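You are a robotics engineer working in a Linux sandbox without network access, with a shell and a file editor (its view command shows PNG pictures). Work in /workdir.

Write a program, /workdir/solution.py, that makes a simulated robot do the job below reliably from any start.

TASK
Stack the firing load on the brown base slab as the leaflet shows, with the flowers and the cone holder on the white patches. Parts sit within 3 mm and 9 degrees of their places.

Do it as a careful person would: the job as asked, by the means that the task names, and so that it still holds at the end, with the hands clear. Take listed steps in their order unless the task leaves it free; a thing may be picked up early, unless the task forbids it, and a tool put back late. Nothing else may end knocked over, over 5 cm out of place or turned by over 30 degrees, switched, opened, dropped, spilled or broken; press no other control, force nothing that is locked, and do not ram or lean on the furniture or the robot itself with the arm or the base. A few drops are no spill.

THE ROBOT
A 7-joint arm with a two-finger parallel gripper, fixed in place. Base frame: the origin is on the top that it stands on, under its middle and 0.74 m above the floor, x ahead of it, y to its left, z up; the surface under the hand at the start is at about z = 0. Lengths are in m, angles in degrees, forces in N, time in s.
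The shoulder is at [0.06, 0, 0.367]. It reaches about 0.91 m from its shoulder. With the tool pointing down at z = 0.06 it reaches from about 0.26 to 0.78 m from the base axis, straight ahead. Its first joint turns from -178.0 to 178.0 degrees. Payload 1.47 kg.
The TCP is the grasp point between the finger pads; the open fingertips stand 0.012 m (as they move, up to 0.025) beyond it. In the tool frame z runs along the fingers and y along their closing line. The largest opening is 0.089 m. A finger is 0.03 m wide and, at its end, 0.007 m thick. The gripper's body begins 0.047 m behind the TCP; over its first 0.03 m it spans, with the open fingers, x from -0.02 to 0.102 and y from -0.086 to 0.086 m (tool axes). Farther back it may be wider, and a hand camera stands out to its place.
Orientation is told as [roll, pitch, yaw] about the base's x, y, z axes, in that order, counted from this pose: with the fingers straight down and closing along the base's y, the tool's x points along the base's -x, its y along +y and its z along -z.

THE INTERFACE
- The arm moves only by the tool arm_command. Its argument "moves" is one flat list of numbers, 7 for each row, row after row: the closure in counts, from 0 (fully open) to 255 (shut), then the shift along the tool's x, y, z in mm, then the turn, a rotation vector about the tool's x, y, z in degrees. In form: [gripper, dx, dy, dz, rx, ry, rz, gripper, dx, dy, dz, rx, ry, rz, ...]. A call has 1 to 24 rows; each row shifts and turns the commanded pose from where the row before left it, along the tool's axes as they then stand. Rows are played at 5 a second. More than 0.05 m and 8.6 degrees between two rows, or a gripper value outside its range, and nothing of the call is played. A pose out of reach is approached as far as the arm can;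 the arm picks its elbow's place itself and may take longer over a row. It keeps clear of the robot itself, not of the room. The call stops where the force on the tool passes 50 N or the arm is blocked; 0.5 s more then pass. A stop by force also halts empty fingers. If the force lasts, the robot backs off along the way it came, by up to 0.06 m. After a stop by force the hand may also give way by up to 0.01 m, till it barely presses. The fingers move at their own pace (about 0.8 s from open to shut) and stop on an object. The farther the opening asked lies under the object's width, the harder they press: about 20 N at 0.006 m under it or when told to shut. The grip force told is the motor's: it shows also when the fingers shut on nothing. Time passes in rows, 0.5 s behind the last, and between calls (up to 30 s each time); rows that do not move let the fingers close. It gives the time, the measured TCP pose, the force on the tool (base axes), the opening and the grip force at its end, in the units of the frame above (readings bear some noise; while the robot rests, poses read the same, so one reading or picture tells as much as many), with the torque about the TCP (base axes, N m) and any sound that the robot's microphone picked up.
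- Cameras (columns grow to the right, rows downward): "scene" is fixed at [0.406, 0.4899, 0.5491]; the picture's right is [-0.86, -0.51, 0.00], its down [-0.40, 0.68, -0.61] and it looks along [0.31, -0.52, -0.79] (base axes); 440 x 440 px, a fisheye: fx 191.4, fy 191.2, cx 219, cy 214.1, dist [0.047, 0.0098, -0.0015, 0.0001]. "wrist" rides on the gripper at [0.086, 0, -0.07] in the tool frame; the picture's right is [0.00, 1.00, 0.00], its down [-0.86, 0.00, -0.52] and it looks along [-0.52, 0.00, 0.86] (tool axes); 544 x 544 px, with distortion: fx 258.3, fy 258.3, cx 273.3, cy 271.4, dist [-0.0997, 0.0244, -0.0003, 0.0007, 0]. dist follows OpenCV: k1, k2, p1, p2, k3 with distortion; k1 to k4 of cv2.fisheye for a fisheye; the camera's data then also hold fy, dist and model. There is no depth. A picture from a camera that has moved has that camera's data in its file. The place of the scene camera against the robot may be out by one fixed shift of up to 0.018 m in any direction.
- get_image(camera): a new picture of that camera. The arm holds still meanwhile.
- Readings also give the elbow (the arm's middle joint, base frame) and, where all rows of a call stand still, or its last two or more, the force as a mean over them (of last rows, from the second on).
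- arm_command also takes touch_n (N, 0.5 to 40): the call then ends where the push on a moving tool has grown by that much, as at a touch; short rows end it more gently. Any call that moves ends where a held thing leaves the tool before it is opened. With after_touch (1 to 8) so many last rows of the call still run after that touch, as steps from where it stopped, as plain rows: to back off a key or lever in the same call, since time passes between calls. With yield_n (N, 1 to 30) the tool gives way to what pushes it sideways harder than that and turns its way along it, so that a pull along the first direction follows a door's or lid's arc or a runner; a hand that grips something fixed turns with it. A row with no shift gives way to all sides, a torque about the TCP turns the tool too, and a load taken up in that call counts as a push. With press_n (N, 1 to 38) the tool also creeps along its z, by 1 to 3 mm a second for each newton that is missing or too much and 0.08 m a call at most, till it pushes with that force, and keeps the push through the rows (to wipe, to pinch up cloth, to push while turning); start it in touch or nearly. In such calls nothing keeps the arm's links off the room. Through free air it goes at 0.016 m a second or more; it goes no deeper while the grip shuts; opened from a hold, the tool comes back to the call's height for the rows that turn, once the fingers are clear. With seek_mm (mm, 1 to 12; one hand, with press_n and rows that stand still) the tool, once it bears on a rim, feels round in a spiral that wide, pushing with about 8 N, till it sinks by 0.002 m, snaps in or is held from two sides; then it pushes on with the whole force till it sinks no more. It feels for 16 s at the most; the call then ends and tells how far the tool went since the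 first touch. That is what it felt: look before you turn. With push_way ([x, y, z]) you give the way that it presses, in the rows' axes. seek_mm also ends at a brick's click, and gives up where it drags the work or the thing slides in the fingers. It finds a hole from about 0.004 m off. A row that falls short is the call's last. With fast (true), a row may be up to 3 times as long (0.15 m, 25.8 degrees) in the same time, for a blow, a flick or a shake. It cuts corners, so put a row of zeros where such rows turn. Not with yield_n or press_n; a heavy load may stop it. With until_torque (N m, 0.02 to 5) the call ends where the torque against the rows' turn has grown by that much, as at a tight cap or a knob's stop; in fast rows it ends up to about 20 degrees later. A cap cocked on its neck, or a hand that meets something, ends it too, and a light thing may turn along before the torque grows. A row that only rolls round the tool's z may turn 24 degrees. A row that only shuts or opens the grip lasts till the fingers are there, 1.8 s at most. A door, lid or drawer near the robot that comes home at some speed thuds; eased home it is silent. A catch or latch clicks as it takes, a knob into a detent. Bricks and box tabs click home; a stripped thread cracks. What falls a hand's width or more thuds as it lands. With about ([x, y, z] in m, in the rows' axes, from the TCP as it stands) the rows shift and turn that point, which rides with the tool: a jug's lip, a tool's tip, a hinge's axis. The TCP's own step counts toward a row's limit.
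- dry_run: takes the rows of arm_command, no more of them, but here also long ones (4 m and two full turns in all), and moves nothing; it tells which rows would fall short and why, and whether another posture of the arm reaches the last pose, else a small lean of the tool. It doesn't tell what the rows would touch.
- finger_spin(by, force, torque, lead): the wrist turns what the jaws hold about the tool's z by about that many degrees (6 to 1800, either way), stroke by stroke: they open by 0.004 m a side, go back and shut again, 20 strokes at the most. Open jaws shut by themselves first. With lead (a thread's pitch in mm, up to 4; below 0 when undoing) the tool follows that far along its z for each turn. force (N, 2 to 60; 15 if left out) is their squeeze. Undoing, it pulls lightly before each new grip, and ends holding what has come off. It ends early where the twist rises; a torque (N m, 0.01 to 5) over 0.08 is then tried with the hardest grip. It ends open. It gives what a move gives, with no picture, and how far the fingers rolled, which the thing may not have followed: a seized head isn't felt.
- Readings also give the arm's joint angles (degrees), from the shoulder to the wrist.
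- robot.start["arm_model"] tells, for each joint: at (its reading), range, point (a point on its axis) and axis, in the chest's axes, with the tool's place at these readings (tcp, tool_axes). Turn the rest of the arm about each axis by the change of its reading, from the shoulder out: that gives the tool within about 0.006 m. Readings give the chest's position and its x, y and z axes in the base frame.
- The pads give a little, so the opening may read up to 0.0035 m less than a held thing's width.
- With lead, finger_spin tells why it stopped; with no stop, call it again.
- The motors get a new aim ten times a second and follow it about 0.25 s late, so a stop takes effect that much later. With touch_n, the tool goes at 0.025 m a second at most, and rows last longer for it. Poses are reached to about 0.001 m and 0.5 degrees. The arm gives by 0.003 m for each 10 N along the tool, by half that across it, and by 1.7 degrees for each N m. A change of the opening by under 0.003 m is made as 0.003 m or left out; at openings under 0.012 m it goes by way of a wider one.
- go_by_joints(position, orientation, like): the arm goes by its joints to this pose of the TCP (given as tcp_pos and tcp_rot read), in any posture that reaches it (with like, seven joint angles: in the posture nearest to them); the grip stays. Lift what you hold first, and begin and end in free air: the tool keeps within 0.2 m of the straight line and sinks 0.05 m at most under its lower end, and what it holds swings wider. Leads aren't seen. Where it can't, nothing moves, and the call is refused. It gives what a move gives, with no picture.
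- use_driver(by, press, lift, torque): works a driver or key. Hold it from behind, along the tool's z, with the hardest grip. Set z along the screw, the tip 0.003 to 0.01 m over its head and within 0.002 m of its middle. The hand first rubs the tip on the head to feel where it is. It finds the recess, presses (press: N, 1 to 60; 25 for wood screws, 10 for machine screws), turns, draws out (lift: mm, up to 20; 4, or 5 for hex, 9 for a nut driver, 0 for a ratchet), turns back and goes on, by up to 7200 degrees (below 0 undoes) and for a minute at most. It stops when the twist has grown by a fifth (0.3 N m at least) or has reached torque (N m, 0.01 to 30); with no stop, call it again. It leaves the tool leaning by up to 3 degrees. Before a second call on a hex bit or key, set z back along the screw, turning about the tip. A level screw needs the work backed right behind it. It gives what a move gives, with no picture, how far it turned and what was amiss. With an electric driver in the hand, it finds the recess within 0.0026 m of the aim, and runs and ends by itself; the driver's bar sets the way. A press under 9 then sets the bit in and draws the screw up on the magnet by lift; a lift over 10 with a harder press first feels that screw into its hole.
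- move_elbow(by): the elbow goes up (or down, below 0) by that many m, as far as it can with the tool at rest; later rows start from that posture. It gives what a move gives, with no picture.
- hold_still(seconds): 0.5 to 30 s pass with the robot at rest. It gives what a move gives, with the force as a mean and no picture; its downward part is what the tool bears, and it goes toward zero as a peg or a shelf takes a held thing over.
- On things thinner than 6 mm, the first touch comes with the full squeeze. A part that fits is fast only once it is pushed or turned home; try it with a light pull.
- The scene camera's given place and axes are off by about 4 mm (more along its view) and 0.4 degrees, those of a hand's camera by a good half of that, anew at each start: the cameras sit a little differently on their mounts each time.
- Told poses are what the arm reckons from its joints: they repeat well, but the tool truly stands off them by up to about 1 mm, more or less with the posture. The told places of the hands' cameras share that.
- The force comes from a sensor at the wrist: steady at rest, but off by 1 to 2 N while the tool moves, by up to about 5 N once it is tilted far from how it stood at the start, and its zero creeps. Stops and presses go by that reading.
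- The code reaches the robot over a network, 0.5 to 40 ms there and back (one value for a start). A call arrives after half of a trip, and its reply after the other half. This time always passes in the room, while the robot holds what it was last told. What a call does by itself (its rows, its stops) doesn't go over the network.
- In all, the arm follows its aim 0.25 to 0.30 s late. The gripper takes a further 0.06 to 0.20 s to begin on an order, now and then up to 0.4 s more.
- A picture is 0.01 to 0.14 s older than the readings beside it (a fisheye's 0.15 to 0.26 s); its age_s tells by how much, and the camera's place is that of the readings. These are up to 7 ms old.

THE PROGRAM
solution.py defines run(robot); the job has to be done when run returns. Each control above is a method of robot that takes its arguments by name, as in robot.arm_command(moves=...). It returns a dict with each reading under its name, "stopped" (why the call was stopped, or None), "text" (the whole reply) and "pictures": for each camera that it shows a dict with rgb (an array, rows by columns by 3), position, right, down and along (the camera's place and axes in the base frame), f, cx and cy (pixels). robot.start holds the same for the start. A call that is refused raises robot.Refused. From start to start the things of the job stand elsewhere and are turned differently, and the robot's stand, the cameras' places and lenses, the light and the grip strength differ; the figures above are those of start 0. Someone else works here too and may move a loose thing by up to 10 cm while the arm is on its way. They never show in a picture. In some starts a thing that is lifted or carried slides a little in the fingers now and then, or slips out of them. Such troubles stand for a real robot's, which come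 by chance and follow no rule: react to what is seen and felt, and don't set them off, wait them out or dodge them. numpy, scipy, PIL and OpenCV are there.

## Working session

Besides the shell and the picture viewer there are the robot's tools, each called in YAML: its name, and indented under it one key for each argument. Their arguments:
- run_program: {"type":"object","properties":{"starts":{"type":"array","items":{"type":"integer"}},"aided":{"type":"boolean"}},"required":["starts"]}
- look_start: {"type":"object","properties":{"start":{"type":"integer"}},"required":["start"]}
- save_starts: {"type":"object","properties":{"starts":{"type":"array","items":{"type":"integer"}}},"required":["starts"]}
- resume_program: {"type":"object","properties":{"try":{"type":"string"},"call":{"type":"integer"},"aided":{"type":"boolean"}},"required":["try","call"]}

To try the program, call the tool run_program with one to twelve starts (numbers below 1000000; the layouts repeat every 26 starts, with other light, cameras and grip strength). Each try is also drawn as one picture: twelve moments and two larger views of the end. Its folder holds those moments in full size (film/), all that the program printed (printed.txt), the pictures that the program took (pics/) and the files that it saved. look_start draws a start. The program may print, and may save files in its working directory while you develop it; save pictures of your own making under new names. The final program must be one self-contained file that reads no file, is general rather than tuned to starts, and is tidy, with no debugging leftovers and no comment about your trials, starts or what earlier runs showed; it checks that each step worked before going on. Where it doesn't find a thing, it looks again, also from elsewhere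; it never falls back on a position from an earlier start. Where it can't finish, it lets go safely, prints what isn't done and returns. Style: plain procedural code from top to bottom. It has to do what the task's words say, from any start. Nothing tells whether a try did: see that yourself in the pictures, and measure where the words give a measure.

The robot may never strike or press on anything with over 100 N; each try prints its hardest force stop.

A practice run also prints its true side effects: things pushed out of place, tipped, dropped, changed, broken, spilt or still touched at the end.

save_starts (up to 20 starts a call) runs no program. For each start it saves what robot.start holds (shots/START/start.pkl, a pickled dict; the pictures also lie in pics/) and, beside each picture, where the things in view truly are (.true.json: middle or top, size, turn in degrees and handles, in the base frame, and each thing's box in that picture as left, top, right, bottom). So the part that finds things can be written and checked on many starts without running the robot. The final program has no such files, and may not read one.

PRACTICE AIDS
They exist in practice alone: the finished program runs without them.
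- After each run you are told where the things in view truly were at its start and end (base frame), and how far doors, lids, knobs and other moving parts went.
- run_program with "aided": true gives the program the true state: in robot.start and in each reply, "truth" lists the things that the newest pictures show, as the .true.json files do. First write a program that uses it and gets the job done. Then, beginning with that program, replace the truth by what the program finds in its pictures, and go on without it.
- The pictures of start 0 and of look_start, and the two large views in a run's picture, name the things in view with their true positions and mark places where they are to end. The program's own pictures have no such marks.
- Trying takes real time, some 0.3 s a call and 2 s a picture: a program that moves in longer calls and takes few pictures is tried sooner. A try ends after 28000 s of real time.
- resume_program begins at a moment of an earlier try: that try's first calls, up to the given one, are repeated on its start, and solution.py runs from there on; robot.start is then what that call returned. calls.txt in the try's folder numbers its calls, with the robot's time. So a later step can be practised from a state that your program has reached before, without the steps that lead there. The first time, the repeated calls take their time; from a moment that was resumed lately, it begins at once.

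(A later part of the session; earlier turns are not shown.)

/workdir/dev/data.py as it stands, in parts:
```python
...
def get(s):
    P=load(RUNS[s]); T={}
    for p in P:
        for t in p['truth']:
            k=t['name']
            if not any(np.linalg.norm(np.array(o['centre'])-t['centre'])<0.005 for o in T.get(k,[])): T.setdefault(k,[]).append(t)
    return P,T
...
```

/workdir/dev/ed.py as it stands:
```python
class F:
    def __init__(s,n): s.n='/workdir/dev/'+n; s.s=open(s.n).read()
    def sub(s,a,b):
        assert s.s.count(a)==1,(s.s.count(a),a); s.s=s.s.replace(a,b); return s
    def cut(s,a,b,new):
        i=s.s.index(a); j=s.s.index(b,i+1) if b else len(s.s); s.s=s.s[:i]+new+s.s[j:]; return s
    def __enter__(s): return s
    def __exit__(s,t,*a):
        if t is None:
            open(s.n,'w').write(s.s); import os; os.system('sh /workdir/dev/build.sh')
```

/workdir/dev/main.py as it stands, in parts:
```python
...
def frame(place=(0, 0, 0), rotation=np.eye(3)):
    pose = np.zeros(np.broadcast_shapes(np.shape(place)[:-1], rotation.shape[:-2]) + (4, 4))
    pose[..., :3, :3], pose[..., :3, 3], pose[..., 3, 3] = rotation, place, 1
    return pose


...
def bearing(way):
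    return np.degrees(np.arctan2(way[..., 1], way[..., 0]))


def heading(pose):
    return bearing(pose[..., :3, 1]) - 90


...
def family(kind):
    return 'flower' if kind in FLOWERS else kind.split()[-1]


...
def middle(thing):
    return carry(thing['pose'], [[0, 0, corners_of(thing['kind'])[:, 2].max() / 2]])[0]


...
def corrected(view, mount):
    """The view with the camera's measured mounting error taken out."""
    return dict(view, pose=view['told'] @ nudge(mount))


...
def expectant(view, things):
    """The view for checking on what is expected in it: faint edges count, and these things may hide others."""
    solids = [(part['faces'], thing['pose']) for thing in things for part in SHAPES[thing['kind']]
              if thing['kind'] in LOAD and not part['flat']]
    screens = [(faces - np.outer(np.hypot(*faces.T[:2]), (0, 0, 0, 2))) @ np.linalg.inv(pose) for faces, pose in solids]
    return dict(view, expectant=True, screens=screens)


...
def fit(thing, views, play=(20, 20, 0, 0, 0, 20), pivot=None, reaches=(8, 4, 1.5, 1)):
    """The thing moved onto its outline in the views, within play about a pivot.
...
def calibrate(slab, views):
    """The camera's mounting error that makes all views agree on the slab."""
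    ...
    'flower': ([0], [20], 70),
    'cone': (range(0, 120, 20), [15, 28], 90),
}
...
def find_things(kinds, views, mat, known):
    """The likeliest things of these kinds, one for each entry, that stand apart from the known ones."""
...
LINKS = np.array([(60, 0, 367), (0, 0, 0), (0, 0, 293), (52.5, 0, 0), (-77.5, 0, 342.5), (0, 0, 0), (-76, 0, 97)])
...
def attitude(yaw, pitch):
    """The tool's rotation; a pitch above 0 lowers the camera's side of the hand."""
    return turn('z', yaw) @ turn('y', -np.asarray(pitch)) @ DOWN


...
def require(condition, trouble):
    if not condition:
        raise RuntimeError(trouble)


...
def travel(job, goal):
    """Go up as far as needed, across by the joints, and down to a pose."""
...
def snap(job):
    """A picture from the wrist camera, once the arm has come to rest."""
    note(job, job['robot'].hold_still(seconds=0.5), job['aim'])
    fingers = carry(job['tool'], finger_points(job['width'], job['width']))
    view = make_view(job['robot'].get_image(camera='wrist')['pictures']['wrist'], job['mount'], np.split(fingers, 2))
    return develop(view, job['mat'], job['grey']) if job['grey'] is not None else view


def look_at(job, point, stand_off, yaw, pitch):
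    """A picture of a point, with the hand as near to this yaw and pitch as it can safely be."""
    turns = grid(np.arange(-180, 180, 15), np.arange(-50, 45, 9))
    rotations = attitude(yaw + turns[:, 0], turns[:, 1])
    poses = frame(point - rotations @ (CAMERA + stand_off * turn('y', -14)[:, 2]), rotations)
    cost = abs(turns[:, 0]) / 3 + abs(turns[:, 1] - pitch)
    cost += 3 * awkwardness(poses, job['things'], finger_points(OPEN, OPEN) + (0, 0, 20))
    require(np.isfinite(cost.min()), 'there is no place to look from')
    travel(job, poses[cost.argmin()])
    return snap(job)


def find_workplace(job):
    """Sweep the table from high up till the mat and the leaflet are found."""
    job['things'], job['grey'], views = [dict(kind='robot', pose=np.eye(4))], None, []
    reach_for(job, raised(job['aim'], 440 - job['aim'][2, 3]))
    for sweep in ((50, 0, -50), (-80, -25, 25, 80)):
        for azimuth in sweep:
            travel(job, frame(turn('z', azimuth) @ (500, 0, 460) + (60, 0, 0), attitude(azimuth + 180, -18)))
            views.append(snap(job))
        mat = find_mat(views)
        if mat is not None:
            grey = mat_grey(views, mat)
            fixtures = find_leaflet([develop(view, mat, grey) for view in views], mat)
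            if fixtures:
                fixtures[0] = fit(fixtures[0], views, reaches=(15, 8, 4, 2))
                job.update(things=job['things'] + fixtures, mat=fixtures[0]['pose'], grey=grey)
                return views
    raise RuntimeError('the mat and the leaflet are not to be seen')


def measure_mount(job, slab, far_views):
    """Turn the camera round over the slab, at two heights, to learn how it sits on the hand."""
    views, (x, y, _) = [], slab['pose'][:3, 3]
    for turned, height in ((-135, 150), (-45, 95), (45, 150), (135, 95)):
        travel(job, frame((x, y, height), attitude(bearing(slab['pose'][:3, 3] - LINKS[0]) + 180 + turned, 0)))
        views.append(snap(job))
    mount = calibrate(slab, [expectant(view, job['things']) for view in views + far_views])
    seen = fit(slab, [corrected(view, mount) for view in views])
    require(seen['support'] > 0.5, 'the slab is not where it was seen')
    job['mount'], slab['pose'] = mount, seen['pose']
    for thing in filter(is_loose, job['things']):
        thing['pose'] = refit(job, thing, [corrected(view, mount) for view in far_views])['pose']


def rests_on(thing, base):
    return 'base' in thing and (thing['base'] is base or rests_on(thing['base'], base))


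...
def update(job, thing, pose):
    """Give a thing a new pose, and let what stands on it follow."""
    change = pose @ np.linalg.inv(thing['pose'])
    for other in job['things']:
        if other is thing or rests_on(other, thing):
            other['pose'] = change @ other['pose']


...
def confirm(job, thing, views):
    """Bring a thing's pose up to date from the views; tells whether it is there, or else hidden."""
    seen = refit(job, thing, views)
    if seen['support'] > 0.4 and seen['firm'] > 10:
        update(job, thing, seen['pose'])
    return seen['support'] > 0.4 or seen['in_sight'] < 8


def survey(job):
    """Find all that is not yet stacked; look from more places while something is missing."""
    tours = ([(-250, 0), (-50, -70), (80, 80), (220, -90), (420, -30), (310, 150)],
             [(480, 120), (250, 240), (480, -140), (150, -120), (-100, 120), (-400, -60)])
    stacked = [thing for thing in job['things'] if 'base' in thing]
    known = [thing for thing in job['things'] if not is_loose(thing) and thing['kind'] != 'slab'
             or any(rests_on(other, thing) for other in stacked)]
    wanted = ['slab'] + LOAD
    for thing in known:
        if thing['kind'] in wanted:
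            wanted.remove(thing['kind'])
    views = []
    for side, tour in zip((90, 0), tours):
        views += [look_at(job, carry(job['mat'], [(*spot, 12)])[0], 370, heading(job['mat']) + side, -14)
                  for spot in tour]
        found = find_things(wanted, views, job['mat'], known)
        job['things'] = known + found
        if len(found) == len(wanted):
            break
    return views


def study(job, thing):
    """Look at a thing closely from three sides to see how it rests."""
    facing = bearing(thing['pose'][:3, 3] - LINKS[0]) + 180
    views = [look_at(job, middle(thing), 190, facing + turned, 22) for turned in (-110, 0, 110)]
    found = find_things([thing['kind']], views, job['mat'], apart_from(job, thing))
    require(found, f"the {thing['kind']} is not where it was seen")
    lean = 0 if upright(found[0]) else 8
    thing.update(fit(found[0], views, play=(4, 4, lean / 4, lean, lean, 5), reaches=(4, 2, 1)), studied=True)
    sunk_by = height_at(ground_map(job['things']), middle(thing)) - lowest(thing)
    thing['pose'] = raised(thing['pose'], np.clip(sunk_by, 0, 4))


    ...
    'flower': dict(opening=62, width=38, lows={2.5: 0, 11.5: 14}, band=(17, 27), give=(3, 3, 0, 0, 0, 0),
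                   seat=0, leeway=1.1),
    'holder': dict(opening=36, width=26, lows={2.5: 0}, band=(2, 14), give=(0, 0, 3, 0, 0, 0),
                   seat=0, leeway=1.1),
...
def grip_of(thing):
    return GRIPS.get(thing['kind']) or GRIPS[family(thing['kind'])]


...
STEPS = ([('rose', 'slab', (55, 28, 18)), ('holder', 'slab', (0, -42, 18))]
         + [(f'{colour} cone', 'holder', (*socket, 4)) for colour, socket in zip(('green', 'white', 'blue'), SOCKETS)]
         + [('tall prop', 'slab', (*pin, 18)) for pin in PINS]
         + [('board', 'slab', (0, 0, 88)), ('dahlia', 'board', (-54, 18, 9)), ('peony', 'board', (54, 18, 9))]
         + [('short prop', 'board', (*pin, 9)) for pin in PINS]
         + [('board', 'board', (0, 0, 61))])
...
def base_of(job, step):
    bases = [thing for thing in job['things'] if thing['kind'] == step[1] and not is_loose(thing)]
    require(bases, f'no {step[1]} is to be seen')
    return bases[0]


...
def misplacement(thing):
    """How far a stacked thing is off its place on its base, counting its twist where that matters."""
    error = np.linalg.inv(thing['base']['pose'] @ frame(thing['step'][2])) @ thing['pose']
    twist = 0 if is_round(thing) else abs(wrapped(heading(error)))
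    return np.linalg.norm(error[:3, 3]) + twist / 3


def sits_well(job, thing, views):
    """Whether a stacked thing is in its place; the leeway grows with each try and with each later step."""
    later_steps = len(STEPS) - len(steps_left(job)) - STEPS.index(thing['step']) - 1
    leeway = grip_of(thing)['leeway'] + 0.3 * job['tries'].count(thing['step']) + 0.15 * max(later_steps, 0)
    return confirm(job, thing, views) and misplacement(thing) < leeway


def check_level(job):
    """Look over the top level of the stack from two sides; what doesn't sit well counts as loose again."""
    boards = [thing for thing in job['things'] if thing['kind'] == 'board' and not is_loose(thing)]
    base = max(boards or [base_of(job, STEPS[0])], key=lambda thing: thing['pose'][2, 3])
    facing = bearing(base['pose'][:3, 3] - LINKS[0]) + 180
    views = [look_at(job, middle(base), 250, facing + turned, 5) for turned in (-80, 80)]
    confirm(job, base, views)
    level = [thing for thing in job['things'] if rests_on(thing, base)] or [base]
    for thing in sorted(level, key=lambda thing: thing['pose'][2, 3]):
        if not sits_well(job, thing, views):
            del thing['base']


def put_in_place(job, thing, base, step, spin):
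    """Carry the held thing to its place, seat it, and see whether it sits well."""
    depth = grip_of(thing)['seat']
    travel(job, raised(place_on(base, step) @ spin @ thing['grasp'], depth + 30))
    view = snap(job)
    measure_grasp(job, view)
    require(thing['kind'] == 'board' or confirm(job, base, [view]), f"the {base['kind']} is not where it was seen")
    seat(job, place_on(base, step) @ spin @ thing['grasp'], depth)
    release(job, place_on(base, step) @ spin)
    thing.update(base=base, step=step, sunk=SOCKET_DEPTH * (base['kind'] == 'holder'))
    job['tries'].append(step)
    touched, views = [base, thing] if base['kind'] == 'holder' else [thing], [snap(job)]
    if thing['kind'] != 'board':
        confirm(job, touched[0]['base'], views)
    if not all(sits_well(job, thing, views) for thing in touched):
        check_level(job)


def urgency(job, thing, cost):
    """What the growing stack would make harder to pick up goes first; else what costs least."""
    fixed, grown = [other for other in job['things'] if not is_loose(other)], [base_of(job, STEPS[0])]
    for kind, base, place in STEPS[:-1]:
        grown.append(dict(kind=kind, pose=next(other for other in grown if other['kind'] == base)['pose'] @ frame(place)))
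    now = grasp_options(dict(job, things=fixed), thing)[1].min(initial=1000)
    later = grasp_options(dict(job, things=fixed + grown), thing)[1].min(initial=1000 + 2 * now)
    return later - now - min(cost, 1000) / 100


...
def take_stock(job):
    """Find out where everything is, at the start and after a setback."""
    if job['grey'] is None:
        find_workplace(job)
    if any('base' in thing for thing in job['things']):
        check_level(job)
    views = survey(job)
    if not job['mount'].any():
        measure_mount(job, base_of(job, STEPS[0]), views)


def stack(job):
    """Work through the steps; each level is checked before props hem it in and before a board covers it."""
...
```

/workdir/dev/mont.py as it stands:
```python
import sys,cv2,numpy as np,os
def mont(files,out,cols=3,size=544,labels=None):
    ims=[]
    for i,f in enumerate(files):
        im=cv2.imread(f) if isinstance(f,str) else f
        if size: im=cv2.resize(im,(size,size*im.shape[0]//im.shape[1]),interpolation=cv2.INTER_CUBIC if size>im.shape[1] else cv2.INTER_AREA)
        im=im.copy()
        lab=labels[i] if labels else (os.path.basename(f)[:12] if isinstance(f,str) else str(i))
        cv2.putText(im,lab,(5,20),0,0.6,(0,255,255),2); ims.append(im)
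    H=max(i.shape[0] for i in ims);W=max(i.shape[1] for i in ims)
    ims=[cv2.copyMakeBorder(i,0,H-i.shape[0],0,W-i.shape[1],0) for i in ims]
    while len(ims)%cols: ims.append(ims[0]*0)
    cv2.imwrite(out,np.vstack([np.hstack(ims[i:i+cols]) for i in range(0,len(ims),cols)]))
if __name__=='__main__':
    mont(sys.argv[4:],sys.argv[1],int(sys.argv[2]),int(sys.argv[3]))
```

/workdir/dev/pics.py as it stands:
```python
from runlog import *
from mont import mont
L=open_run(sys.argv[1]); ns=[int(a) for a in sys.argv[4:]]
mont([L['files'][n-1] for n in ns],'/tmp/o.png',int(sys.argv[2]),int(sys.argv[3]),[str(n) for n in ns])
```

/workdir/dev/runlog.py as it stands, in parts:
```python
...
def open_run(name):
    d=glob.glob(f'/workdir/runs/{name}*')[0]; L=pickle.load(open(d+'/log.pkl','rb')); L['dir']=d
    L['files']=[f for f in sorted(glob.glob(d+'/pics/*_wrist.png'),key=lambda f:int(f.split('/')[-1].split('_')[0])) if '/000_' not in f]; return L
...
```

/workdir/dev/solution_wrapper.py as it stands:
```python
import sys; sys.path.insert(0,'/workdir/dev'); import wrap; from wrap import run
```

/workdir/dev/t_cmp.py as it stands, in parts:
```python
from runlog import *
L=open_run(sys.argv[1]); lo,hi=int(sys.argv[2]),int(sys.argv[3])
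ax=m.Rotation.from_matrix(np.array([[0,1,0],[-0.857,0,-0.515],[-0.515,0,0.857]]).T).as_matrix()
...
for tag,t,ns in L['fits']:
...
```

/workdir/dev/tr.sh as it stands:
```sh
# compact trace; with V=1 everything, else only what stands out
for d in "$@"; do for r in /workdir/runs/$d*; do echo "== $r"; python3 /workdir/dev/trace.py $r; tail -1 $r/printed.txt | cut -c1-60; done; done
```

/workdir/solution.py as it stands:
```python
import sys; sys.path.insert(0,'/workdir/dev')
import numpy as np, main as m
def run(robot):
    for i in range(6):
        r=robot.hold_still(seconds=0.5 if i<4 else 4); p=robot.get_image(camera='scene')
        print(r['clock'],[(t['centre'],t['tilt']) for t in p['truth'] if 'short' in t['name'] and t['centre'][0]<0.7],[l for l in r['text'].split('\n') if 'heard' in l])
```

```bash
cp /workdir/dev/solution_wrapper.py /workdir/solution.py; cd /workdir/dev; sed -n '/^\[\(2[4-9][0-9]\|30[0-9]\) /p' ../runs/020_start4/trace.txt | cut -c1-170; python - <<'E'
from runlog import *
L=open_run('020_start4'); print(L['mat'][:3,3],m.heading(L['mat']),L['grey'],L['mount'])
for n in (55,56,57,58): print(n,[(t['centre'],t['tilt']) for t in L['truth'][n] if 'tall' in t['name']])
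E
python pics.py 020_start4 4 380 1 2 3 4 6 16 56 57
```

```text
[241 p53 347s]  w24.9
[246 p54 352s]  hand s0.67 [-0.  -0.  -0.1] 
[246 p54 352s]   slab s0.85 [-0.3 -0.6]
[248 p54 356s]  gap -0.2 [ 0.5 -0.4] 
[252 p55 359s]   slab s0.88 [-0.2 -0.1]
[252 p55 359s]   tall s0.73 [ 0.5 -0.1]
[252 p55 359s]  off [-0.1 -0.5]
[252 p55 359s] PICK tall [318  63  56] y-207 p18 
[258 p56 368s]   tall s0.80 [ 0.5 -1.1]
[262 p56 373s]  w24.4
[267 p57 380s]  hand s0.67 [ 0.  -0.  -1.4] 
[267 p57 380s]   slab s0.77 [0.8 0.4]
[269 p57 384s]  gap 7.0 [-0.1  0.2] 
[270 p57 385s]  gap 1.0 [0.2 0.3] 
[274 p58 389s]   slab s0.80 [-0.1 -0.4]
[274 p58 389s]   tall s0.76 [-0.3  0.8]
[274 p58 389s]  off [0.8 0.3]
[274 p58 389s]   REQ ('hold_still', '', [0.4969, -0.4084, 0.1542], [0.0, 0.3, -0.1], 0.0384)
[274 p58 389s] ## Setback: no tall prop is to be seen
[275 p58 391s] CHECK
[281 p60 401s]   slab s0.77 [-0.4  0.5]
[281 p60 401s]   rose s0.75 [-0.1  0.2]
[281 p60 401s]   holder s1.00 [0.1 0.2]
[281 p60 401s]   tall s0.64 [ 0.6 -1.2]
[281 p60 401s]   tall s0.74 [-0.3  0.4]
[281 p60 401s]   white s0.91 [0.1 0. ]
[281 p60 401s]   blue s0.83 [0.1 0. ]
[281 p60 401s]   green s0.88 [0.2 0.1]
[299 p66 422s] survey short prop L 0.71, dahlia 0.47 19
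[299 p66 422s] PICK tall [384 -35  56] y80 p-0 
[304 p67 435s]   tall s0.75 [-0.5 -1.4]
[308 p67 441s]  w24.9
[ 463.89 -330.21    0.  ] -268.664147024371 [107. 107. 103.] [ 0.35  0.15 -8.79  0.15 -0.1  -0.05]
55 [([0.398, -0.341, 0.074], 0), ([0.384, -0.036, 0.056], 0), ([0.317, 0.063, 0.056], 0)]
56 [([0.398, -0.341, 0.074], 0), ([0.384, -0.036, 0.056], 0), ([0.317, 0.063, 0.056], 0)]
57 [([0.398, -0.341, 0.074], 0), ([0.384, -0.036, 0.056], 0), ([0.496, -0.413, 0.111], 0)]
58 [([0.398, -0.341, 0.074], 0), ([0.384, -0.036, 0.056], 0), ([0.497, -0.412, 0.074], 0)]
```

View /tmp/o.png

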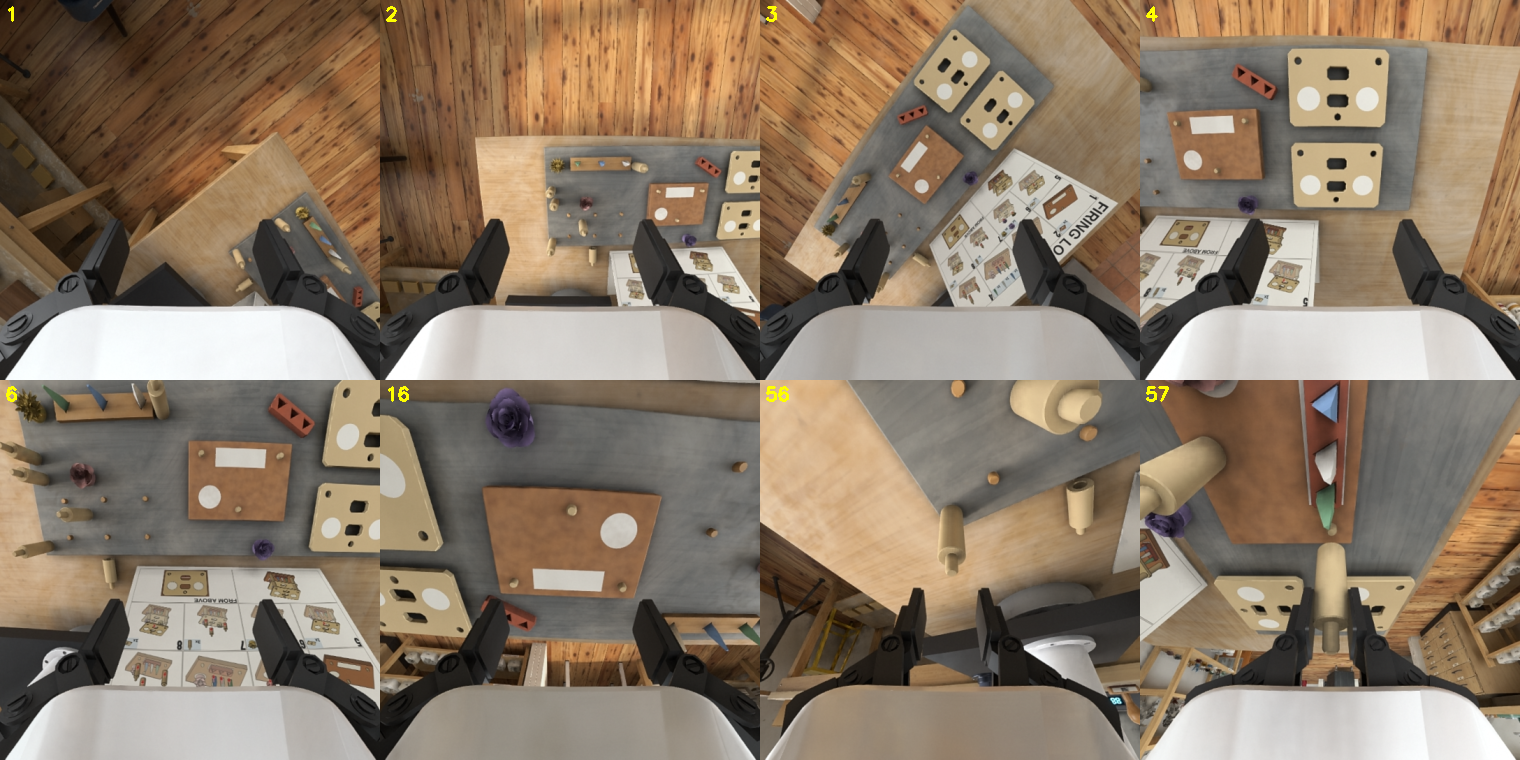

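```bash
cd /workdir/dev; python t_cmp.py 020_start4 28 51 | cut -c1-420; echo; sed -n '/^\[\(9[0-9]\|1[0-9][0-9]\|2[0-2][0-9]\) /p' ../runs/020_start4/trace.txt | grep -E "PICK|gap|off| w[0-9]" | cut -c1-70 | tr '\n' ';'
```

```text
28 tool [ -90.6 -119. ] h-31 | r holde [ -91.9 -118.7] T[ -93.  -118.9] 
29 tool [  0.4 -41.3] h0 | h holde [ -0.5 -41.5] T[ -1.6 -41.6] t0 dz1.6 | r slab [-0.6  0.1] T[-0.8  0.4] 
30 tool [  0.8 -42.4] h0 | r slab [-0.6  0.1] T[-0.8  0.4] | r holde [ -1.9 -42.5] T[ -1.6 -42.6] 
31 tool [11.3 -7.5] h-32 | r slab [0.1 0.5] T[-0.8  0.4] | r rose [55.5 27.8] T[53.7 27.4] | r holde [ -1.3 -42.4] T[ -1.6 -42.6] 
33 tool [11.6 -7.4] h-32 | r slab [0.1 0.2] T[-0.8  0.4] | r rose [55.4 27.7] T[53.7 27.4] 
35 tool [ -0.4 -42.3] h0 | r holde [ -2.2 -42.5] T[ -1.6 -42.6] 
36 tool [  1.3 -41.8] h0 | h holde [  0.2 -41.6] T[  0.4 -41.6] t0 dz0.3 | r slab [-0.6 -0. ] T[-0.8  0.4] 
37 tool [  0.2 -41.7] h0 | r slab [-0.5  0.2] T[-0.8  0.4] | r holde [ -0.6 -42.5] T[ -0.6 -42.6] 
38 tool [ 317.6 -136. ] h-239 | r green [ 318.1 -135.7] T[ 319.8 -132.6] 
39 tool [-27.6 -41.2] h0 | h green [-29.5 -41.6] T[-27.6 -45.1] t1 dz-0.2 | r holde [ -0.7 -42.7] T[ -0.6 -42.6] 
40 tool [-27.5 -41.1] h-0 | r slab [-0.5  0.1] T[-0.8  0.4] | r holde [ -0.2 -41.9] T[ -0.6 -42.6] | r green [-29.8 -41.1] T[-27.6 -45.1] 
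41 tool [ 181.1 -131.9] h3 | r white [ 180.  -132.5] T[ 179.8 -132. ] 
42 tool [  0.6 -41.5] h0 | h white [ -0.3 -41.6] T[  1.4 -41.6] t1 dz-1.7 | r holde [ -0.2 -42.2] T[ -0.6 -42.6] 
43 tool [  1.1 -40.9] h-0 | r slab [-0.5  0.4] T[-0.8  0.4] | r holde [  1.4 -42. ] T[  1.4 -42.6] 
44 tool [11.8 -6.7] h-32 | r slab [0.  0.3] T[-0.8  0.4] | r rose [55.6 27.8] T[53.7 27.4] | r holde [  1.6 -42.4] T[  1.4 -42.6] | r white [  1.9 -42.2] T[  1.4 -42.6] | r green [-27.4 -41.4] T[-25.6 -45.1] 
46 tool [ 251.2 -131.9] h1 | r blue  [ 249.5 -132.3] T[ 249.8 -132.3] 
47 tool [ 32.  -41.9] h-0 | h blue  [ 30.4 -42. ] T[ 31.4 -42.2] t1 dz-2.4 | r holde [  1.5 -42.3] T[  1.4 -42.6] 
48 tool [ 31.5 -41.7] h-0 | r slab [-0.4  0.4] T[-0.8  0.4] | r holde [  1.6 -42.2] T[  1.4 -42.6] 
49 tool [11.7 -7.4] h-32 | r slab [0.  0.3] T[-0.8  0.4] | r rose [55.6 27.7] T[53.8 28.4] | r holde [  1.4 -42.7] T[  1.4 -42.6] | r white [  1.8 -42.5] T[  1.4 -42.6] | r green [-27.4 -41.6] T[-26.6 -45.1] | r blue  [ 30.5 -42.3] T[ 30.4 -42.2] 
51 tool [12.2 -7.1] h-32 | r slab [0.1 0.3] T[-0.8  0.4] | r rose [55.4 27.7] T[53.8 28.4] | r holde [  1.3 -42.7] T[  1.4 -42.6] | r white [  1.8 -42.5] T[  1.4 -42.6] | r blue  [ 30.4 -42.3] T[ 30.4 -42.2] | r green [-27.4 -41.7] T[-26.6 -45.1] 

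[91 p25 145s]  off [ 0.1 -0.2];[98 p27 155s] PICK holder [ 569 -430   19] y60 p-0 ;[107 p28 169s]  w26.0;[115 p29 180s]  gap -1.3 [ 1.  -0.8] ;[132 p34 202s] PICK holder [ 491 -341   37] y-269 p-0 ;[141 p35 214s]  w26.0;[146 p36 220s]  gap -0.2 [0.8 0. ] ;[150 p37 224s]  off [-0.1 -0.7];[150 p37 224s] PICK green [577 -18  41] y-149 p-0 ;[160 p38 238s]  w14.0;[167 p39 248s]  gap -0.4 [0.  0.1] ;[171 p40 252s]  off [-0.4  0.6];[171 p40 252s] PICK white [ 580 -157   41] y-266 p-0 ;[181 p41 263s]  w14.0;[188 p42 272s]  gap 1.6 [ 0.6 -0.1] ;[199 p45 284s]  off [ 1.8 -0.7];[199 p45 284s] PICK blue [578 -88  41] y-268 p-0 ;[208 p46 297s]  w13.7;[215 p47 306s]  gap 2.0 [0.6 0.1] ;[226 p50 317s]  off [ 1.5 -0.9];
```

```bash
cd /workdir/dev; python - <<'E'
from ed import F
with F('p2_vision.py') as f:
    f.sub("'cone': (range(0, 120, 20), [15, 28], 90)","'cone': (range(-60, 60, 20), [15, 28], 90)")
with F('p4_look.py') as f:
    f.cut("def measure_mount(","def rests_on(",'''def measure_mount(job, far_views):
    """Turn the camera round over the slab, at two heights, to learn how it sits on the hand."""
    slabs = [slab for view in far_views for slab in find_things(['slab'], [view], job['mat'], job['things'])]
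    if not slabs:
        return
    slab, views = max(slabs, key=lambda slab: slab['support'] * slab['in_sight']), []
    x, y, _ = slab['pose'][:3, 3]
    for turned, height in ((-135, 150), (-45, 95), (45, 150), (135, 95)):
        travel(job, frame((x, y, height), attitude(facing(slab) + turned, 0)))
        views.append(snap(job))
    mount = calibrate(slab, [expectant(view, []) for view in views + far_views])
    seen = fit(slab, [corrected(view, mount) for view in views])
    require(seen['support'] > 0.5, 'the slab is not where it was seen')
    for fixture in job['things'][1:]:
        fixture['pose'] = fit(fixture, [corrected(view, mount) for view in far_views], reaches=(15, 8, 4, 2))['pose']
    job.update(mount=mount, mat=job['things'][1]['pose'])


''')
    f.sub('''        found = find_things(wanted, views, job['mat'], known)
''','''        if not job['mount'].any():
            job['things'] = list(known)
            measure_mount(job, views)
        found = find_things(wanted, [corrected(view, job['mount']) for view in views], job['mat'], known)
''')
    f.sub('''            break
    return views
''','''            return
''')
    f.sub('''    facing = bearing(thing['pose'][:3, 3] - LINKS[0]) + 180
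    views = [look_at(job, middle(thing), 190, facing + turned, 22)''','''    views = [look_at(job, middle(thing), 190, facing(thing) + turned, 22)''')
    f.sub('''def look_at(''','''def facing(thing):
    """The yaw at which the wrist is in the middle of its range over a thing."""
    return bearing(thing['pose'][:3, 3] - LINKS[0]) + 180


def look_at(''')
with F('p5_job.py') as f:
    f.sub('''    facing = bearing(base['pose'][:3, 3] - LINKS[0]) + 180
    views = [look_at(job, middle(base), 250, facing + turned, 5)''','''    views = [look_at(job, middle(base), 250, facing(base) + turned, 5)''')
    f.sub('''    views = survey(job)
    if not job['mount'].any():
        measure_mount(job, base_of(job, STEPS[0]), views)
''','''    survey(job)
    require(job['mount'].any(), 'no slab is to be seen')
''')
    f.cut('def sits_well(','def check_level(','''def sits_well(job, thing, views):
    """Whether a stacked thing is in its place; the leeway grows with each try, and once props hem it in."""
    hemmed_in = any(other.get('base') is thing['base'] and family(other['kind']) == 'prop' for other in job['things'])
    leeway = max(grip_of(thing)['leeway'] + 0.2 * job['tries'].count(thing['step']), 2.7 * hemmed_in)
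    return confirm(job, thing, views) and misplacement(thing) < leeway


''')
    f.sub("seat=0, leeway=1.1),\n    'holder'","seat=0, leeway=1.2),\n    'holder'")
    f.sub("seat=0, leeway=1.1),\n    'cone'","seat=0, leeway=1.2),\n    'cone'")
    f.cut("    touched, views = [base, thing]","def urgency(",'''    views = [snap(job)]
    if not (thing['kind'] == 'board' or confirm(job, base, views)) or not sits_well(job, thing, views):
        check_level(job)


''')
E
sed -n '/^def survey/,/^def study/p' main.py; cat t_plan.py | head -40
```

```text
def survey(job):
    """Find all that is not yet stacked; look from more places while something is missing."""
    tours = ([(-250, 0), (-50, -70), (80, 80), (220, -90), (420, -30), (310, 150)],
             [(480, 120), (250, 240), (480, -140), (150, -120), (-100, 120), (-400, -60)])
    stacked = [thing for thing in job['things'] if 'base' in thing]
    known = [thing for thing in job['things'] if not is_loose(thing) and thing['kind'] != 'slab'
             or any(rests_on(other, thing) for other in stacked)]
    wanted = ['slab'] + LOAD
    for thing in known:
        if thing['kind'] in wanted:
            wanted.remove(thing['kind'])
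    views = []
    for side, tour in zip((90, 0), tours):
        views += [look_at(job, carry(job['mat'], [(*spot, 12)])[0], 370, heading(job['mat']) + side, -14)
                  for spot in tour]
        if not job['mount'].any():
            job['things'] = list(known)
            measure_mount(job, views)
        found = find_things(wanted, [corrected(view, job['mount']) for view in views], job['mat'], known)
        job['things'] = known + found
        if len(found) == len(wanted):
            return


def study(job, thing):
import os,sys,time;sys.path.insert(0,'/workdir/dev')
from data import *
import main as m
def desc(T):
    q,ok=m.postures(T[None]); p=np.degrees(np.arcsin(T[2,0])); return f"p{p:.0f} q4 {q[0,3]:.0f}"
for s in map(int,sys.argv[1:]):
    F,mat=truth_things(s); known=[]
    job=dict(things=known+F,mat=mat,failed=[],held=None); out=[]; t0=time.time()
    m.check_level=lambda job:None
    def pick(job,thing,grasp):
        c=m.awkwardness((thing['pose']@grasp)[None],m.apart_from(job,thing),m.fingers_for(thing))[0]
        thing['grasp']=grasp; thing.pop('sunk',0); job['held']=thing; job['d']=(c,desc(thing['pose']@grasp))
    def rep(job,T,tag):
        thing=job['held']; c=m.awkwardness((T@thing['grasp'])[None],m.apart_from(job,thing),m.fingers_for(thing))[0]
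        if tag or max(c,job['d'][0])>29 or abs(int(job['d'][1].split()[0][1:]))>30: out.append(f"{thing['kind']}{tag}: {job['d'][0]:.0f} {job['d'][1]} > {c:.0f} {desc(T@thing['grasp'])}")
        thing['pose']=T
    def put(job,thing,base,step,spin): rep(job,base['pose']@m.frame(step[2])@spin,' SPIN' if 'cone' in step[0] and spin[0,0]<0.9 else ''); thing.update(base=base,step=step,tries=1)
    m.pick=pick; m.put_in_place=put; m.set_down=lambda job,T: rep(job,T,' ASIDE'); m.study=lambda job,t:t.update(studied=True)
    try:
        for i in range(int(os.environ.get('N',30))):
            if not m.steps_left(job): break
            m.advance(job,m.steps_left(job)[0])
    except RuntimeError as e: out.append(f'FAIL {e}')
    print(s,len(F),f'{time.time()-t0:.0f}s',' | '.join(out))
```

run_program:
  starts: [5,17,20,0,6,7]
  aided: true

```text
start 5: the program ran to its end; ended at 739 s after 532 calls; force stops 0; side effects: none; picture: runs/023_start5/film.png
truly, at the start (base frame, m): kiln base slab middle [0.54, 0.008, 0.026], turned 134.0 degrees; tall kiln prop middle [0.352, 0.157, 0.056], turned 3.0 degrees; tall kiln prop middle [0.183, 0.206, 0.056], turned 120.0 degrees; tall kiln prop middle [0.221, 0.187, 0.056], turned 134.0 degrees; kiln shelf board middle [0.787, -0.1, 0.029], turned 134.0 degrees; short kiln prop middle [0.206, 0.091, 0.012], turned 135.0 degrees; short kiln prop middle [0.306, 0.206, 0.047], turned 65.0 degrees; short kiln prop middle [0.275, 0.239, 0.047], turned 134.0 degrees; kiln shelf board middle [0.669, -0.215, 0.029], turned 134.0 degrees; unfired rose middle [0.392, 0.234, 0.03], turned 134.0 degrees; unfired dahlia middle [0.357, 0.374, 0.028], turned 159.0 degrees; unfired peony middle [0.428, -0.038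, 0.03], turned -32.0 degrees; cone holder middle [0.667, 0.057, 0.02], turned 168.0 degrees; green firing cone middle [0.413, 0.331, 0.041], turned 134.0 degrees; white firing cone middle [0.51, 0.23, 0.041], turned 134.0 degrees; blue firing cone middle [0.462, 0.28, 0.041], turned 134.0 degrees
truly, at the end (base frame, m): kiln base slab middle [0.54, 0.008, 0.026], turned 134.0 degrees; tall kiln prop middle [0.504, -0.027, 0.074], turned 1.0 degrees; tall kiln prop middle [0.624, -0.012, 0.074], turned -87.0 degrees; kiln shelf board middle [0.54, 0.008, 0.166], turned 134.0 degrees; short kiln prop middle [0.624, -0.011, 0.144], turned 121.0 degrees; short kiln prop middle [0.504, -0.027, 0.144], turned -62.0 degrees; kiln shelf board middle [0.541, 0.007, 0.105], turned 134.0 degrees; unfired rose middle [0.48, 0.029, 0.048], turned -173.0 degrees; unfired peony middle [0.49, 0.034, 0.127], turned -9.0 degrees; cone holder middle [0.571, 0.037, 0.038], turned 134.0 degrees; blue firing cone middle [0.55, 0.058, 0.063], turned 134.0 degrees; kiln ware board middle [0.554, 0.022, 0.012], turned 134.0 degrees; firing load leaflet middle [0.362, -0.199, 0.133], turned 134.0 degrees
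Setback: the peony slipped out of the fingers
calls 532 pics 100 1239s {'arm_command': 670, 'go_by_joints': 252, 'hold_still': 116, 'get_image': 93}

start 17: the program ran to its end; ended at 634 s after 458 calls; force stops 0; side effects: none; picture: runs/023_start17/film.png
truly, at the start (base frame, m): kiln base slab middle [0.612, -0.067, 0.026], turned 135.0 degrees; tall kiln prop middle [0.631, 0.105, 0.056], turned 152.0 degrees; tall kiln prop middle [0.318, 0.071, 0.056], turned 9.0 degrees; tall kiln prop middle [0.252, 0.13, 0.056], turned -160.0 degrees; kiln shelf board middle [0.861, -0.171, 0.029], turned 135.0 degrees; short kiln prop middle [0.271, 0.251, 0.013], turned -133.0 degrees; short kiln prop middle [0.453, 0.333, 0.047], turned -47.0 degrees; short kiln prop middle [0.363, 0.087, 0.047], turned 133.0 degrees; kiln shelf board middle [0.745, -0.288, 0.029], turned 135.0 degrees; unfired rose middle [0.475, 0.169, 0.03], turned -83.0 degrees; unfired dahlia middle [0.376, 0.228, 0.028], turned 150.0 degrees; unfired peony middle [0.441, -0.042, 0.03], turned 71.0 degrees; cone holder middle [0.701, 0.011, 0.02], turned 162.0 degrees; green firing cone middle [0.479, 0.253, 0.041], turned 135.0 degrees; white firing cone middle [0.578, 0.154, 0.041], turned 135.0 degrees; blue firing cone middle [0.529, 0.204, 0.041], turned 135.0 degrees
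truly, at the end (base frame, m): kiln base slab middle [0.612, -0.067, 0.026], turned 135.0 degrees; tall kiln prop middle [0.696, -0.085, 0.074], turned 106.0 degrees; tall kiln prop middle [0.595, 0.017, 0.074], turned -40.0 degrees; kiln shelf board middle [0.612, -0.067, 0.105], turned 135.0 degrees; short kiln prop middle [0.595, 0.017, 0.144], turned -95.0 degrees; short kiln prop middle [0.577, -0.102, 0.144], turned -46.0 degrees; short kiln prop middle [0.696, -0.085, 0.144], turned -167.0 degrees; kiln shelf board middle [0.612, -0.067, 0.166], turned 135.0 degrees; unfired rose middle [0.554, -0.049, 0.048], turned -60.0 degrees; unfired peony middle [0.562, -0.04, 0.127], turned 54.0 degrees; cone holder middle [0.642, -0.036, 0.038], turned 135.0 degrees; blue firing cone middle [0.621, -0.016, 0.063], turned 135.0 degrees; kiln ware board middle [0.626, -0.053, 0.012], turned 135.0 degrees; firing load leaflet middle [0.437, -0.274, 0.133], turned 136.0 degrees
calls 458 pics 82 1034s {'arm_command': 565, 'go_by_joints': 198, 'hold_still': 97, 'get_image': 76}

start 20: the program ran to its end; ended at 617 s after 433 calls; force stops 0; side effects: none; picture: runs/023_start20/film.png
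truly, at the start (base frame, m): kiln base slab middle [0.612, -0.067, 0.026], turned 135.0 degrees; tall kiln prop middle [0.606, 0.192, 0.056], turned 2.0 degrees; tall kiln prop middle [0.491, 0.299, 0.056], turned -159.0 degrees; tall kiln prop middle [0.254, 0.146, 0.056], turned -175.0 degrees; kiln shelf board middle [0.861, -0.171, 0.029], turned 135.0 degrees; short kiln prop middle [0.445, -0.088, 0.047], turned 142.0 degrees; short kiln prop middle [0.361, 0.103, 0.047], turned 13.0 degrees; short kiln prop middle [0.314, 0.069, 0.047], turned 21.0 degrees; kiln shelf board middle [0.745, -0.288, 0.029], turned 135.0 degrees; unfired rose middle [0.46, 0.157, 0.03], turned 135.0 degrees; unfired dahlia middle [0.416, 0.31, 0.028], turned 39.0 degrees; unfired peony middle [0.41, 0.05, 0.03], turned -172.0 degrees; cone holder middle [0.704, 0.025, 0.02], turned 135.0 degrees; green firing cone middle [0.479, 0.253, 0.041], turned 135.0 degrees; white firing cone middle [0.578, 0.154, 0.041], turned 135.0 degrees; blue firing cone middle [0.529, 0.204, 0.041], turned 135.0 degrees
truly, at the end (base frame, m): kiln base slab middle [0.612, -0.067, 0.026], turned 135.0 degrees; tall kiln prop middle [0.577, -0.102, 0.074], turned -165.0 degrees; kiln shelf board middle [0.613, -0.067, 0.105], turned 135.0 degrees; short kiln prop middle [0.577, -0.103, 0.144], turned 152.0 degrees; short kiln prop middle [0.697, -0.085, 0.144], turned 18.0 degrees; kiln shelf board middle [0.613, -0.067, 0.166], turned 135.0 degrees; cone holder middle [0.641, -0.037, 0.038], turned 135.0 degrees; blue firing cone middle [0.62, -0.017, 0.063], turned 135.0 degrees; kiln ware board middle [0.626, -0.053, 0.012], turned 135.0 degrees; firing load leaflet middle [0.406, -0.246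, 0.133], turned 136.0 degrees
calls 433 pics 79 1039s {'arm_command': 575, 'go_by_joints': 188, 'hold_still': 94, 'get_image': 76}

start 0: the program ran to its end; ended at 669 s after 448 calls; force stops 0; side effects: none; picture: runs/023_start0/film.png
truly, at the start (base frame, m): kiln base slab middle [0.562, -0.016, 0.026], turned -43.0 degrees; tall kiln prop middle [0.482, -0.117, 0.056], turned -102.0 degrees; tall kiln prop middle [0.348, 0.187, 0.056], turned 81.0 degrees; tall kiln prop middle [0.295, 0.234, 0.056], turned -99.0 degrees; kiln shelf board middle [0.791, -0.1, 0.029], turned 135.0 degrees; short kiln prop middle [0.282, 0.081, 0.047], turned -109.0 degrees; short kiln prop middle [0.387, 0.404, 0.047], turned -93.0 degrees; short kiln prop middle [0.259, 0.141, 0.047], turned -28.0 degrees; kiln shelf board middle [0.674, -0.217, 0.029], turned 135.0 degrees; unfired rose middle [0.389, 0.227, 0.03], turned 135.0 degrees; unfired dahlia middle [0.308, 0.326, 0.028], turned 4.0 degrees; unfired peony middle [0.577, 0.199, 0.03], turned -107.0 degrees; cone holder middle [0.633, 0.096, 0.02], turned 135.0 degrees; green firing cone middle [0.408, 0.324, 0.041], turned 135.0 degrees; white firing cone middle [0.507, 0.225, 0.041], turned 135.0 degrees; blue firing cone middle [0.458, 0.274, 0.041], turned 135.0 degrees
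truly, at the end (base frame, m): kiln base slab middle [0.562, -0.016, 0.026], turned -43.0 degrees; tall kiln prop middle [0.597, 0.02, 0.074], turned 68.0 degrees; tall kiln prop middle [0.478, -0.002, 0.074], turned 77.0 degrees; kiln shelf board middle [0.563, -0.016, 0.166], turned -42.0 degrees; short kiln prop middle [0.597, 0.021, 0.144], turned 97.0 degrees; short kiln prop middle [0.478, -0.002, 0.144], turned 161.0 degrees; kiln shelf board middle [0.563, -0.016, 0.105], turned -43.0 degrees; unfired rose middle [0.622, -0.035, 0.048], turned -7.0 degrees; unfired dahlia middle [0.535, 0.033, 0.125], turned -47.0 degrees; unfired peony middle [0.613, -0.04, 0.127], turned 180.0 degrees; cone holder middle [0.534, -0.048, 0.038], turned -42.0 degrees; blue firing cone middle [0.555, -0.067, 0.063], turned -42.0 degrees; kiln ware board middle [0.555, 0.018, 0.012], turned 135.0 degrees; firing load leaflet middle [0.373, -0.206, 0.133], turned 135.0 degrees
calls 448 pics 82 1126s {'arm_command': 612, 'go_by_joints': 241, 'hold_still': 100, 'get_image': 79}

start 6: the program ran to its end; ended at 723 s after 494 calls; force stops 0; side effects: none; picture: runs/023_start6/film.png
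truly, at the start (base frame, m): kiln base slab middle [0.593, -0.042, 0.026], turned -58.0 degrees; tall kiln prop middle [0.438, -0.075, 0.056], turned -60.0 degrees; tall kiln prop middle [0.491, 0.294, 0.056], turned -136.0 degrees; tall kiln prop middle [0.372, 0.266, 0.056], turned -163.0 degrees; kiln shelf board middle [0.861, -0.171, 0.029], turned 135.0 degrees; short kiln prop middle [0.709, -0.143, 0.047], turned -137.0 degrees; short kiln prop middle [0.331, 0.112, 0.047], turned -15.0 degrees; short kiln prop middle [0.414, 0.3, 0.047], turned 156.0 degrees; kiln shelf board middle [0.745, -0.288, 0.029], turned 135.0 degrees; unfired rose middle [0.475, 0.177, 0.03], turned 31.0 degrees; unfired dahlia middle [0.298, 0.193, 0.028], turned 9.0 degrees; unfired peony middle [0.431, 0.059, 0.03], turned -19.0 degrees; cone holder middle [0.717, -0.001, 0.02], turned -46.0 degrees; green firing cone middle [0.479, 0.253, 0.041], turned 135.0 degrees; white firing cone middle [0.578, 0.154, 0.041], turned 135.0 degrees; blue firing cone middle [0.529, 0.204, 0.041], turned 135.0 degrees
truly, at the end (base frame, m): kiln base slab middle [0.593, -0.042, 0.026], turned -58.0 degrees; tall kiln prop middle [0.591, -0.128, 0.074], turned 23.0 degrees; tall kiln prop middle [0.514, -0.006, 0.074], turned 123.0 degrees; kiln shelf board middle [0.593, -0.041, 0.105], turned -58.0 degrees; short kiln prop middle [0.515, -0.006, 0.144], turned 169.0 degrees; short kiln prop middle [0.592, -0.127, 0.144], turned -178.0 degrees; short kiln prop middle [0.635, -0.015, 0.144], turned -34.0 degrees; kiln shelf board middle [0.593, -0.041, 0.166], turned -58.0 degrees; unfired rose middle [0.644, -0.075, 0.048], turned -124.0 degrees; cone holder middle [0.557, -0.064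, 0.038], turned -58.0 degrees; green firing cone middle [0.541, -0.039, 0.063], turned -58.0 degrees; white firing cone middle [0.556, -0.064, 0.063], turned -58.0 degrees; blue firing cone middle [0.572, -0.088, 0.063], turned -57.0 degrees; kiln ware board middle [0.626, -0.053, 0.012], turned 135.0 degrees; firing load leaflet middle [0.477, -0.315, 0.133], turned 132.0 degrees
calls 494 pics 89 1166s {'arm_command': 623, 'go_by_joints': 257, 'hold_still': 109, 'get_image': 82}

start 7: the program ran to its end; ended at 700 s after 477 calls; force stops 0; side effects: none; picture: runs/023_start7/film.png
truly, at the start (base frame, m): kiln base slab middle [0.61, -0.065, 0.026], turned 135.0 degrees; tall kiln prop middle [0.638, 0.137, 0.056], turned 156.0 degrees; tall kiln prop middle [0.269, 0.147, 0.056], turned -41.0 degrees; tall kiln prop middle [0.344, 0.138, 0.056], turned 44.0 degrees; kiln shelf board middle [0.86, -0.169, 0.029], turned 135.0 degrees; short kiln prop middle [0.547, 0.237, 0.047], turned 150.0 degrees; short kiln prop middle [0.33, 0.05, 0.047], turned 10.0 degrees; short kiln prop middle [0.336, 0.217, 0.047], turned 79.0 degrees; kiln shelf board middle [0.744, -0.285, 0.029], turned 135.0 degrees; unfired rose middle [0.458, 0.158, 0.03], turned 135.0 degrees; unfired dahlia middle [0.426, 0.301, 0.028], turned -137.0 degrees; unfired peony middle [0.563, -0.192, 0.03], turned 38.0 degrees; cone holder middle [0.75, -0.027, 0.02], turned 151.0 degrees; green firing cone middle [0.477, 0.255, 0.041], turned 135.0 degrees; white firing cone middle [0.577, 0.156, 0.041], turned 135.0 degrees; blue firing cone middle [0.527, 0.205, 0.041], turned 135.0 degrees
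truly, at the end (base frame, m): kiln base slab middle [0.61, -0.065, 0.026], turned 135.0 degrees; tall kiln prop middle [0.593, 0.019, 0.074], turned 65.0 degrees; kiln shelf board middle [0.611, -0.065, 0.105], turned 135.0 degrees; short kiln prop middle [0.695, -0.083, 0.144], turned -176.0 degrees; short kiln prop middle [0.593, 0.018, 0.144], turned 36.0 degrees; short kiln prop middle [0.576, -0.101, 0.144], turned 77.0 degrees; kiln shelf board middle [0.611, -0.066, 0.166], turned 135.0 degrees; unfired rose middle [0.552, -0.046, 0.048], turned 137.0 degrees; unfired peony middle [0.56, -0.039, 0.127], turned 40.0 degrees; cone holder middle [0.64, -0.036, 0.038], turned 134.0 degrees; blue firing cone middle [0.619, -0.016, 0.063], turned 133.0 degrees; kiln ware board middle [0.624, -0.051, 0.012], turned 135.0 degrees; firing load leaflet middle [0.405, -0.244, 0.133], turned 132.0 degrees
calls 477 pics 86 1155s {'arm_command': 637, 'go_by_joints': 216, 'hold_still': 106, 'get_image': 84}
```

```bash
cd /workdir/dev; python score.py 023; sh tr.sh 023
```

```text
023_start0 ro 2.4 ho 1.2 gr 1.0 wh 1.3 bl 0.6 ta 1.4 ta 0.8 ta 0.9 bo 1.0 da 1.0 pe 1.1 sh 1.2 sh 0.8 sh 1.1 bo 1.0
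023_start17 ro 1.2 ho 1.3 gr 1.3 wh 0.7 bl 0.9 ta 0.5 ta 0.5 ta 0.8 bo 0.0 da 0.5 pe 1.9 sh 0.5 sh 0.5 sh 0.8 bo 0.0
023_start20 ro 0.7 ho 0.7 gr 0.1 wh 0.8 bl 1.0 ta 0.5 ta 0.4 ta 0.7 bo 1.0 da 1.5 pe 1.0 sh 0.7 sh 0.9 sh 0.7 bo 1.0
023_start5 ro 1.9 ho 0.8 gr 0.2 wh 0.1 bl 0.1 ta 0.3 ta 0.8 ta 0.5 bo 1.4 da 0.8 pe 0.6 sh 0.3 sh 0.3 sh 0.5 bo 0.0
023_start6 ro 2.4 ho 0.6 gr 1.4 wh 1.7 bl 1.4 ta 0.5 ta 0.9 ta 0.6 bo 1.0 da 0.8 pe 1.0 sh 0.5 sh 0.2 sh 1.0 bo 1.0
023_start7 ro 0.7 ho 0.7 gr 0.9 wh 0.6 bl 1.0y2 ta 1.4 ta 0.9 ta 0.6 bo 1.0 da 1.9 pe 1.0 sh 1.6 sh 0.9 sh 1.3 bo 1.4
== /workdir/runs/023_start0
43 p13 mount [-0.44, -1.09, -2.62, 0.04, 0.27, 0.02]
43 p13 survey 19
ro C ho
101 p24 green [410 325 41] y-45 p-0; gap 8.9 [0.4 0.1]; gap 8.8 [0.7 0.2]; off [3.8 -0.1]
126 p27 white [509 227 41] y-45 p-0; off [5.2 0.7]
147 p30 blue [459 276 41] y-46 p-0; off [4.7 1.9]
C ho C ta ta
241 p46 tall [348 187 56] y-225 p-0; gap 2.7 [0.7 -0.1]; gap 2.7 [0.7 0.]
C bo da pe C sh sh sh C bo
calls 448 pics 82 1126s {'arm_command': 612, 'go_by_joints':
== /workdir/runs/023_start17
43 p13 mount [0.22, 0.21, -3.6, -0.26, -0.02, -0.12]
43 p13 survey short prop L 0.87 19
ro C ho
100 p24 green [481 255 41] y-226 p-0; gap -4.1 [0.4 -0.]
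wh bl C ta ta ta C
241 p46 board [862 -170 28] y-221 p-42;
da pe C sh sh
389 p72 study short prop s0.79 tilt 90
389 p72 short [271 251 13] y-43 p36 lying; SET DOWN [484.5 117.7 12.] tilt 0
401 p73 REFUSED go_by_joints it found no way there; nothing moved [22.5 -0.3 -0.6 155.2 -142.4 32.3 161.4]
sh C bo
calls 458 pics 82 1034s {'arm_command': 565, 'go_by_joints':
== /workdir/runs/023_start20
43 p13 mount [-0.08, 0.27, 1.3, 0.26, -0.1, -0.13]
43 p13 survey 19
ro C ho gr
121 p27 tall [605 192 56] y-139 p-0; SET DOWN [483.8 116.9 12.] tilt 0
wh bl C ta ta ta C
258 p48 board [861 -171 28] y-225 p-42;
da
320 p60 study peony s0.44 tilt 0
pe C sh sh sh C bo
calls 433 pics 79 1039s {'arm_command': 575, 'go_by_joints':
== /workdir/runs/023_start5
43 p13 mount [0.66, -0.67, 4.66, -0.09, 0.11, -0.22]
43 p13 survey short prop L 0.66 19
ro C ho gr wh bl C ta ta ta C
239 p46 board [668 -215 28] y-226 p-0; hand s0.94 [0.4 0.2 -6.]
da pe
321 p60 STOP arm_command stopped in row 1: the held thing left the tool
321 p60 ## Setback: the peony slipped out of the fingers
C
347 p68 survey short prop L 0.70 19
pe C
380 p76 short [275 240 47] y-29 p-0; hand s0.49 [0. 0. -15.5]; gap -12.6 [0.9 -0.3]
sh
435 p85 study short prop s0.69 tilt 91
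435 p85 short [206 91 13] y-135 p30 lying; SET DOWN [323.5 278.2 25.2] tilt 91
465 p90 study short prop s0.84 tilt 90
465 p90 short [355 259 24] y-211 p24 lying; SET DOWN [563.6 171. 12.] tilt 0
484 p92 short [564 171 47] y-256 p0; short s0.78 [6.5 -1.9]
C bo
calls 532 pics 100 1239s {'arm_command': 670, 'go_by_joints'
== /workdir/runs/023_start6
43 p13 mount [-0.14, 0.49, -0.44, -0.16, 0.22, -0.12]
43 p13 survey 19
ro C ho
102 p24 tall [491 294 56] y-112 p-0; SET DOWN [427.8 174.3 12.] tilt 0
gr wh bl C ho C ta ta ta C
286 p53 board [862 -170 28] y-225 p-54;
297 p54 REFUSED go_by_joints it found no way there; nothing moved [-20.8 54.4 0. 46. 35. 121.9 -135.7]
da pe C pe C sh sh sh C bo
calls 494 pics 89 1166s {'arm_command': 623, 'go_by_joints':
== /workdir/runs/023_start7
44 p13 mount [1.07, -0.92, 1.98, -0.16, -0.15, 0.23]
44 p13 survey 19
ro C ro C ho C
134 p31 green [480 256 41] y-227 p-0; off [-1.4 0.6]
wh
175 p37 short [547 236 47] y-124 p-0; SET DOWN [483. 119.1 12.] tilt 0
bl C ta
244 p47 tall [344 138 56] y-209 p6; gap 5.6 [0.3 0.5]
ta C
294 p55 board [860 -170 28] y-221 p-42;
da pe C sh sh sh C bo
calls 477 pics 86 1155s {'arm_command': 637, 'go_by_joints':
```

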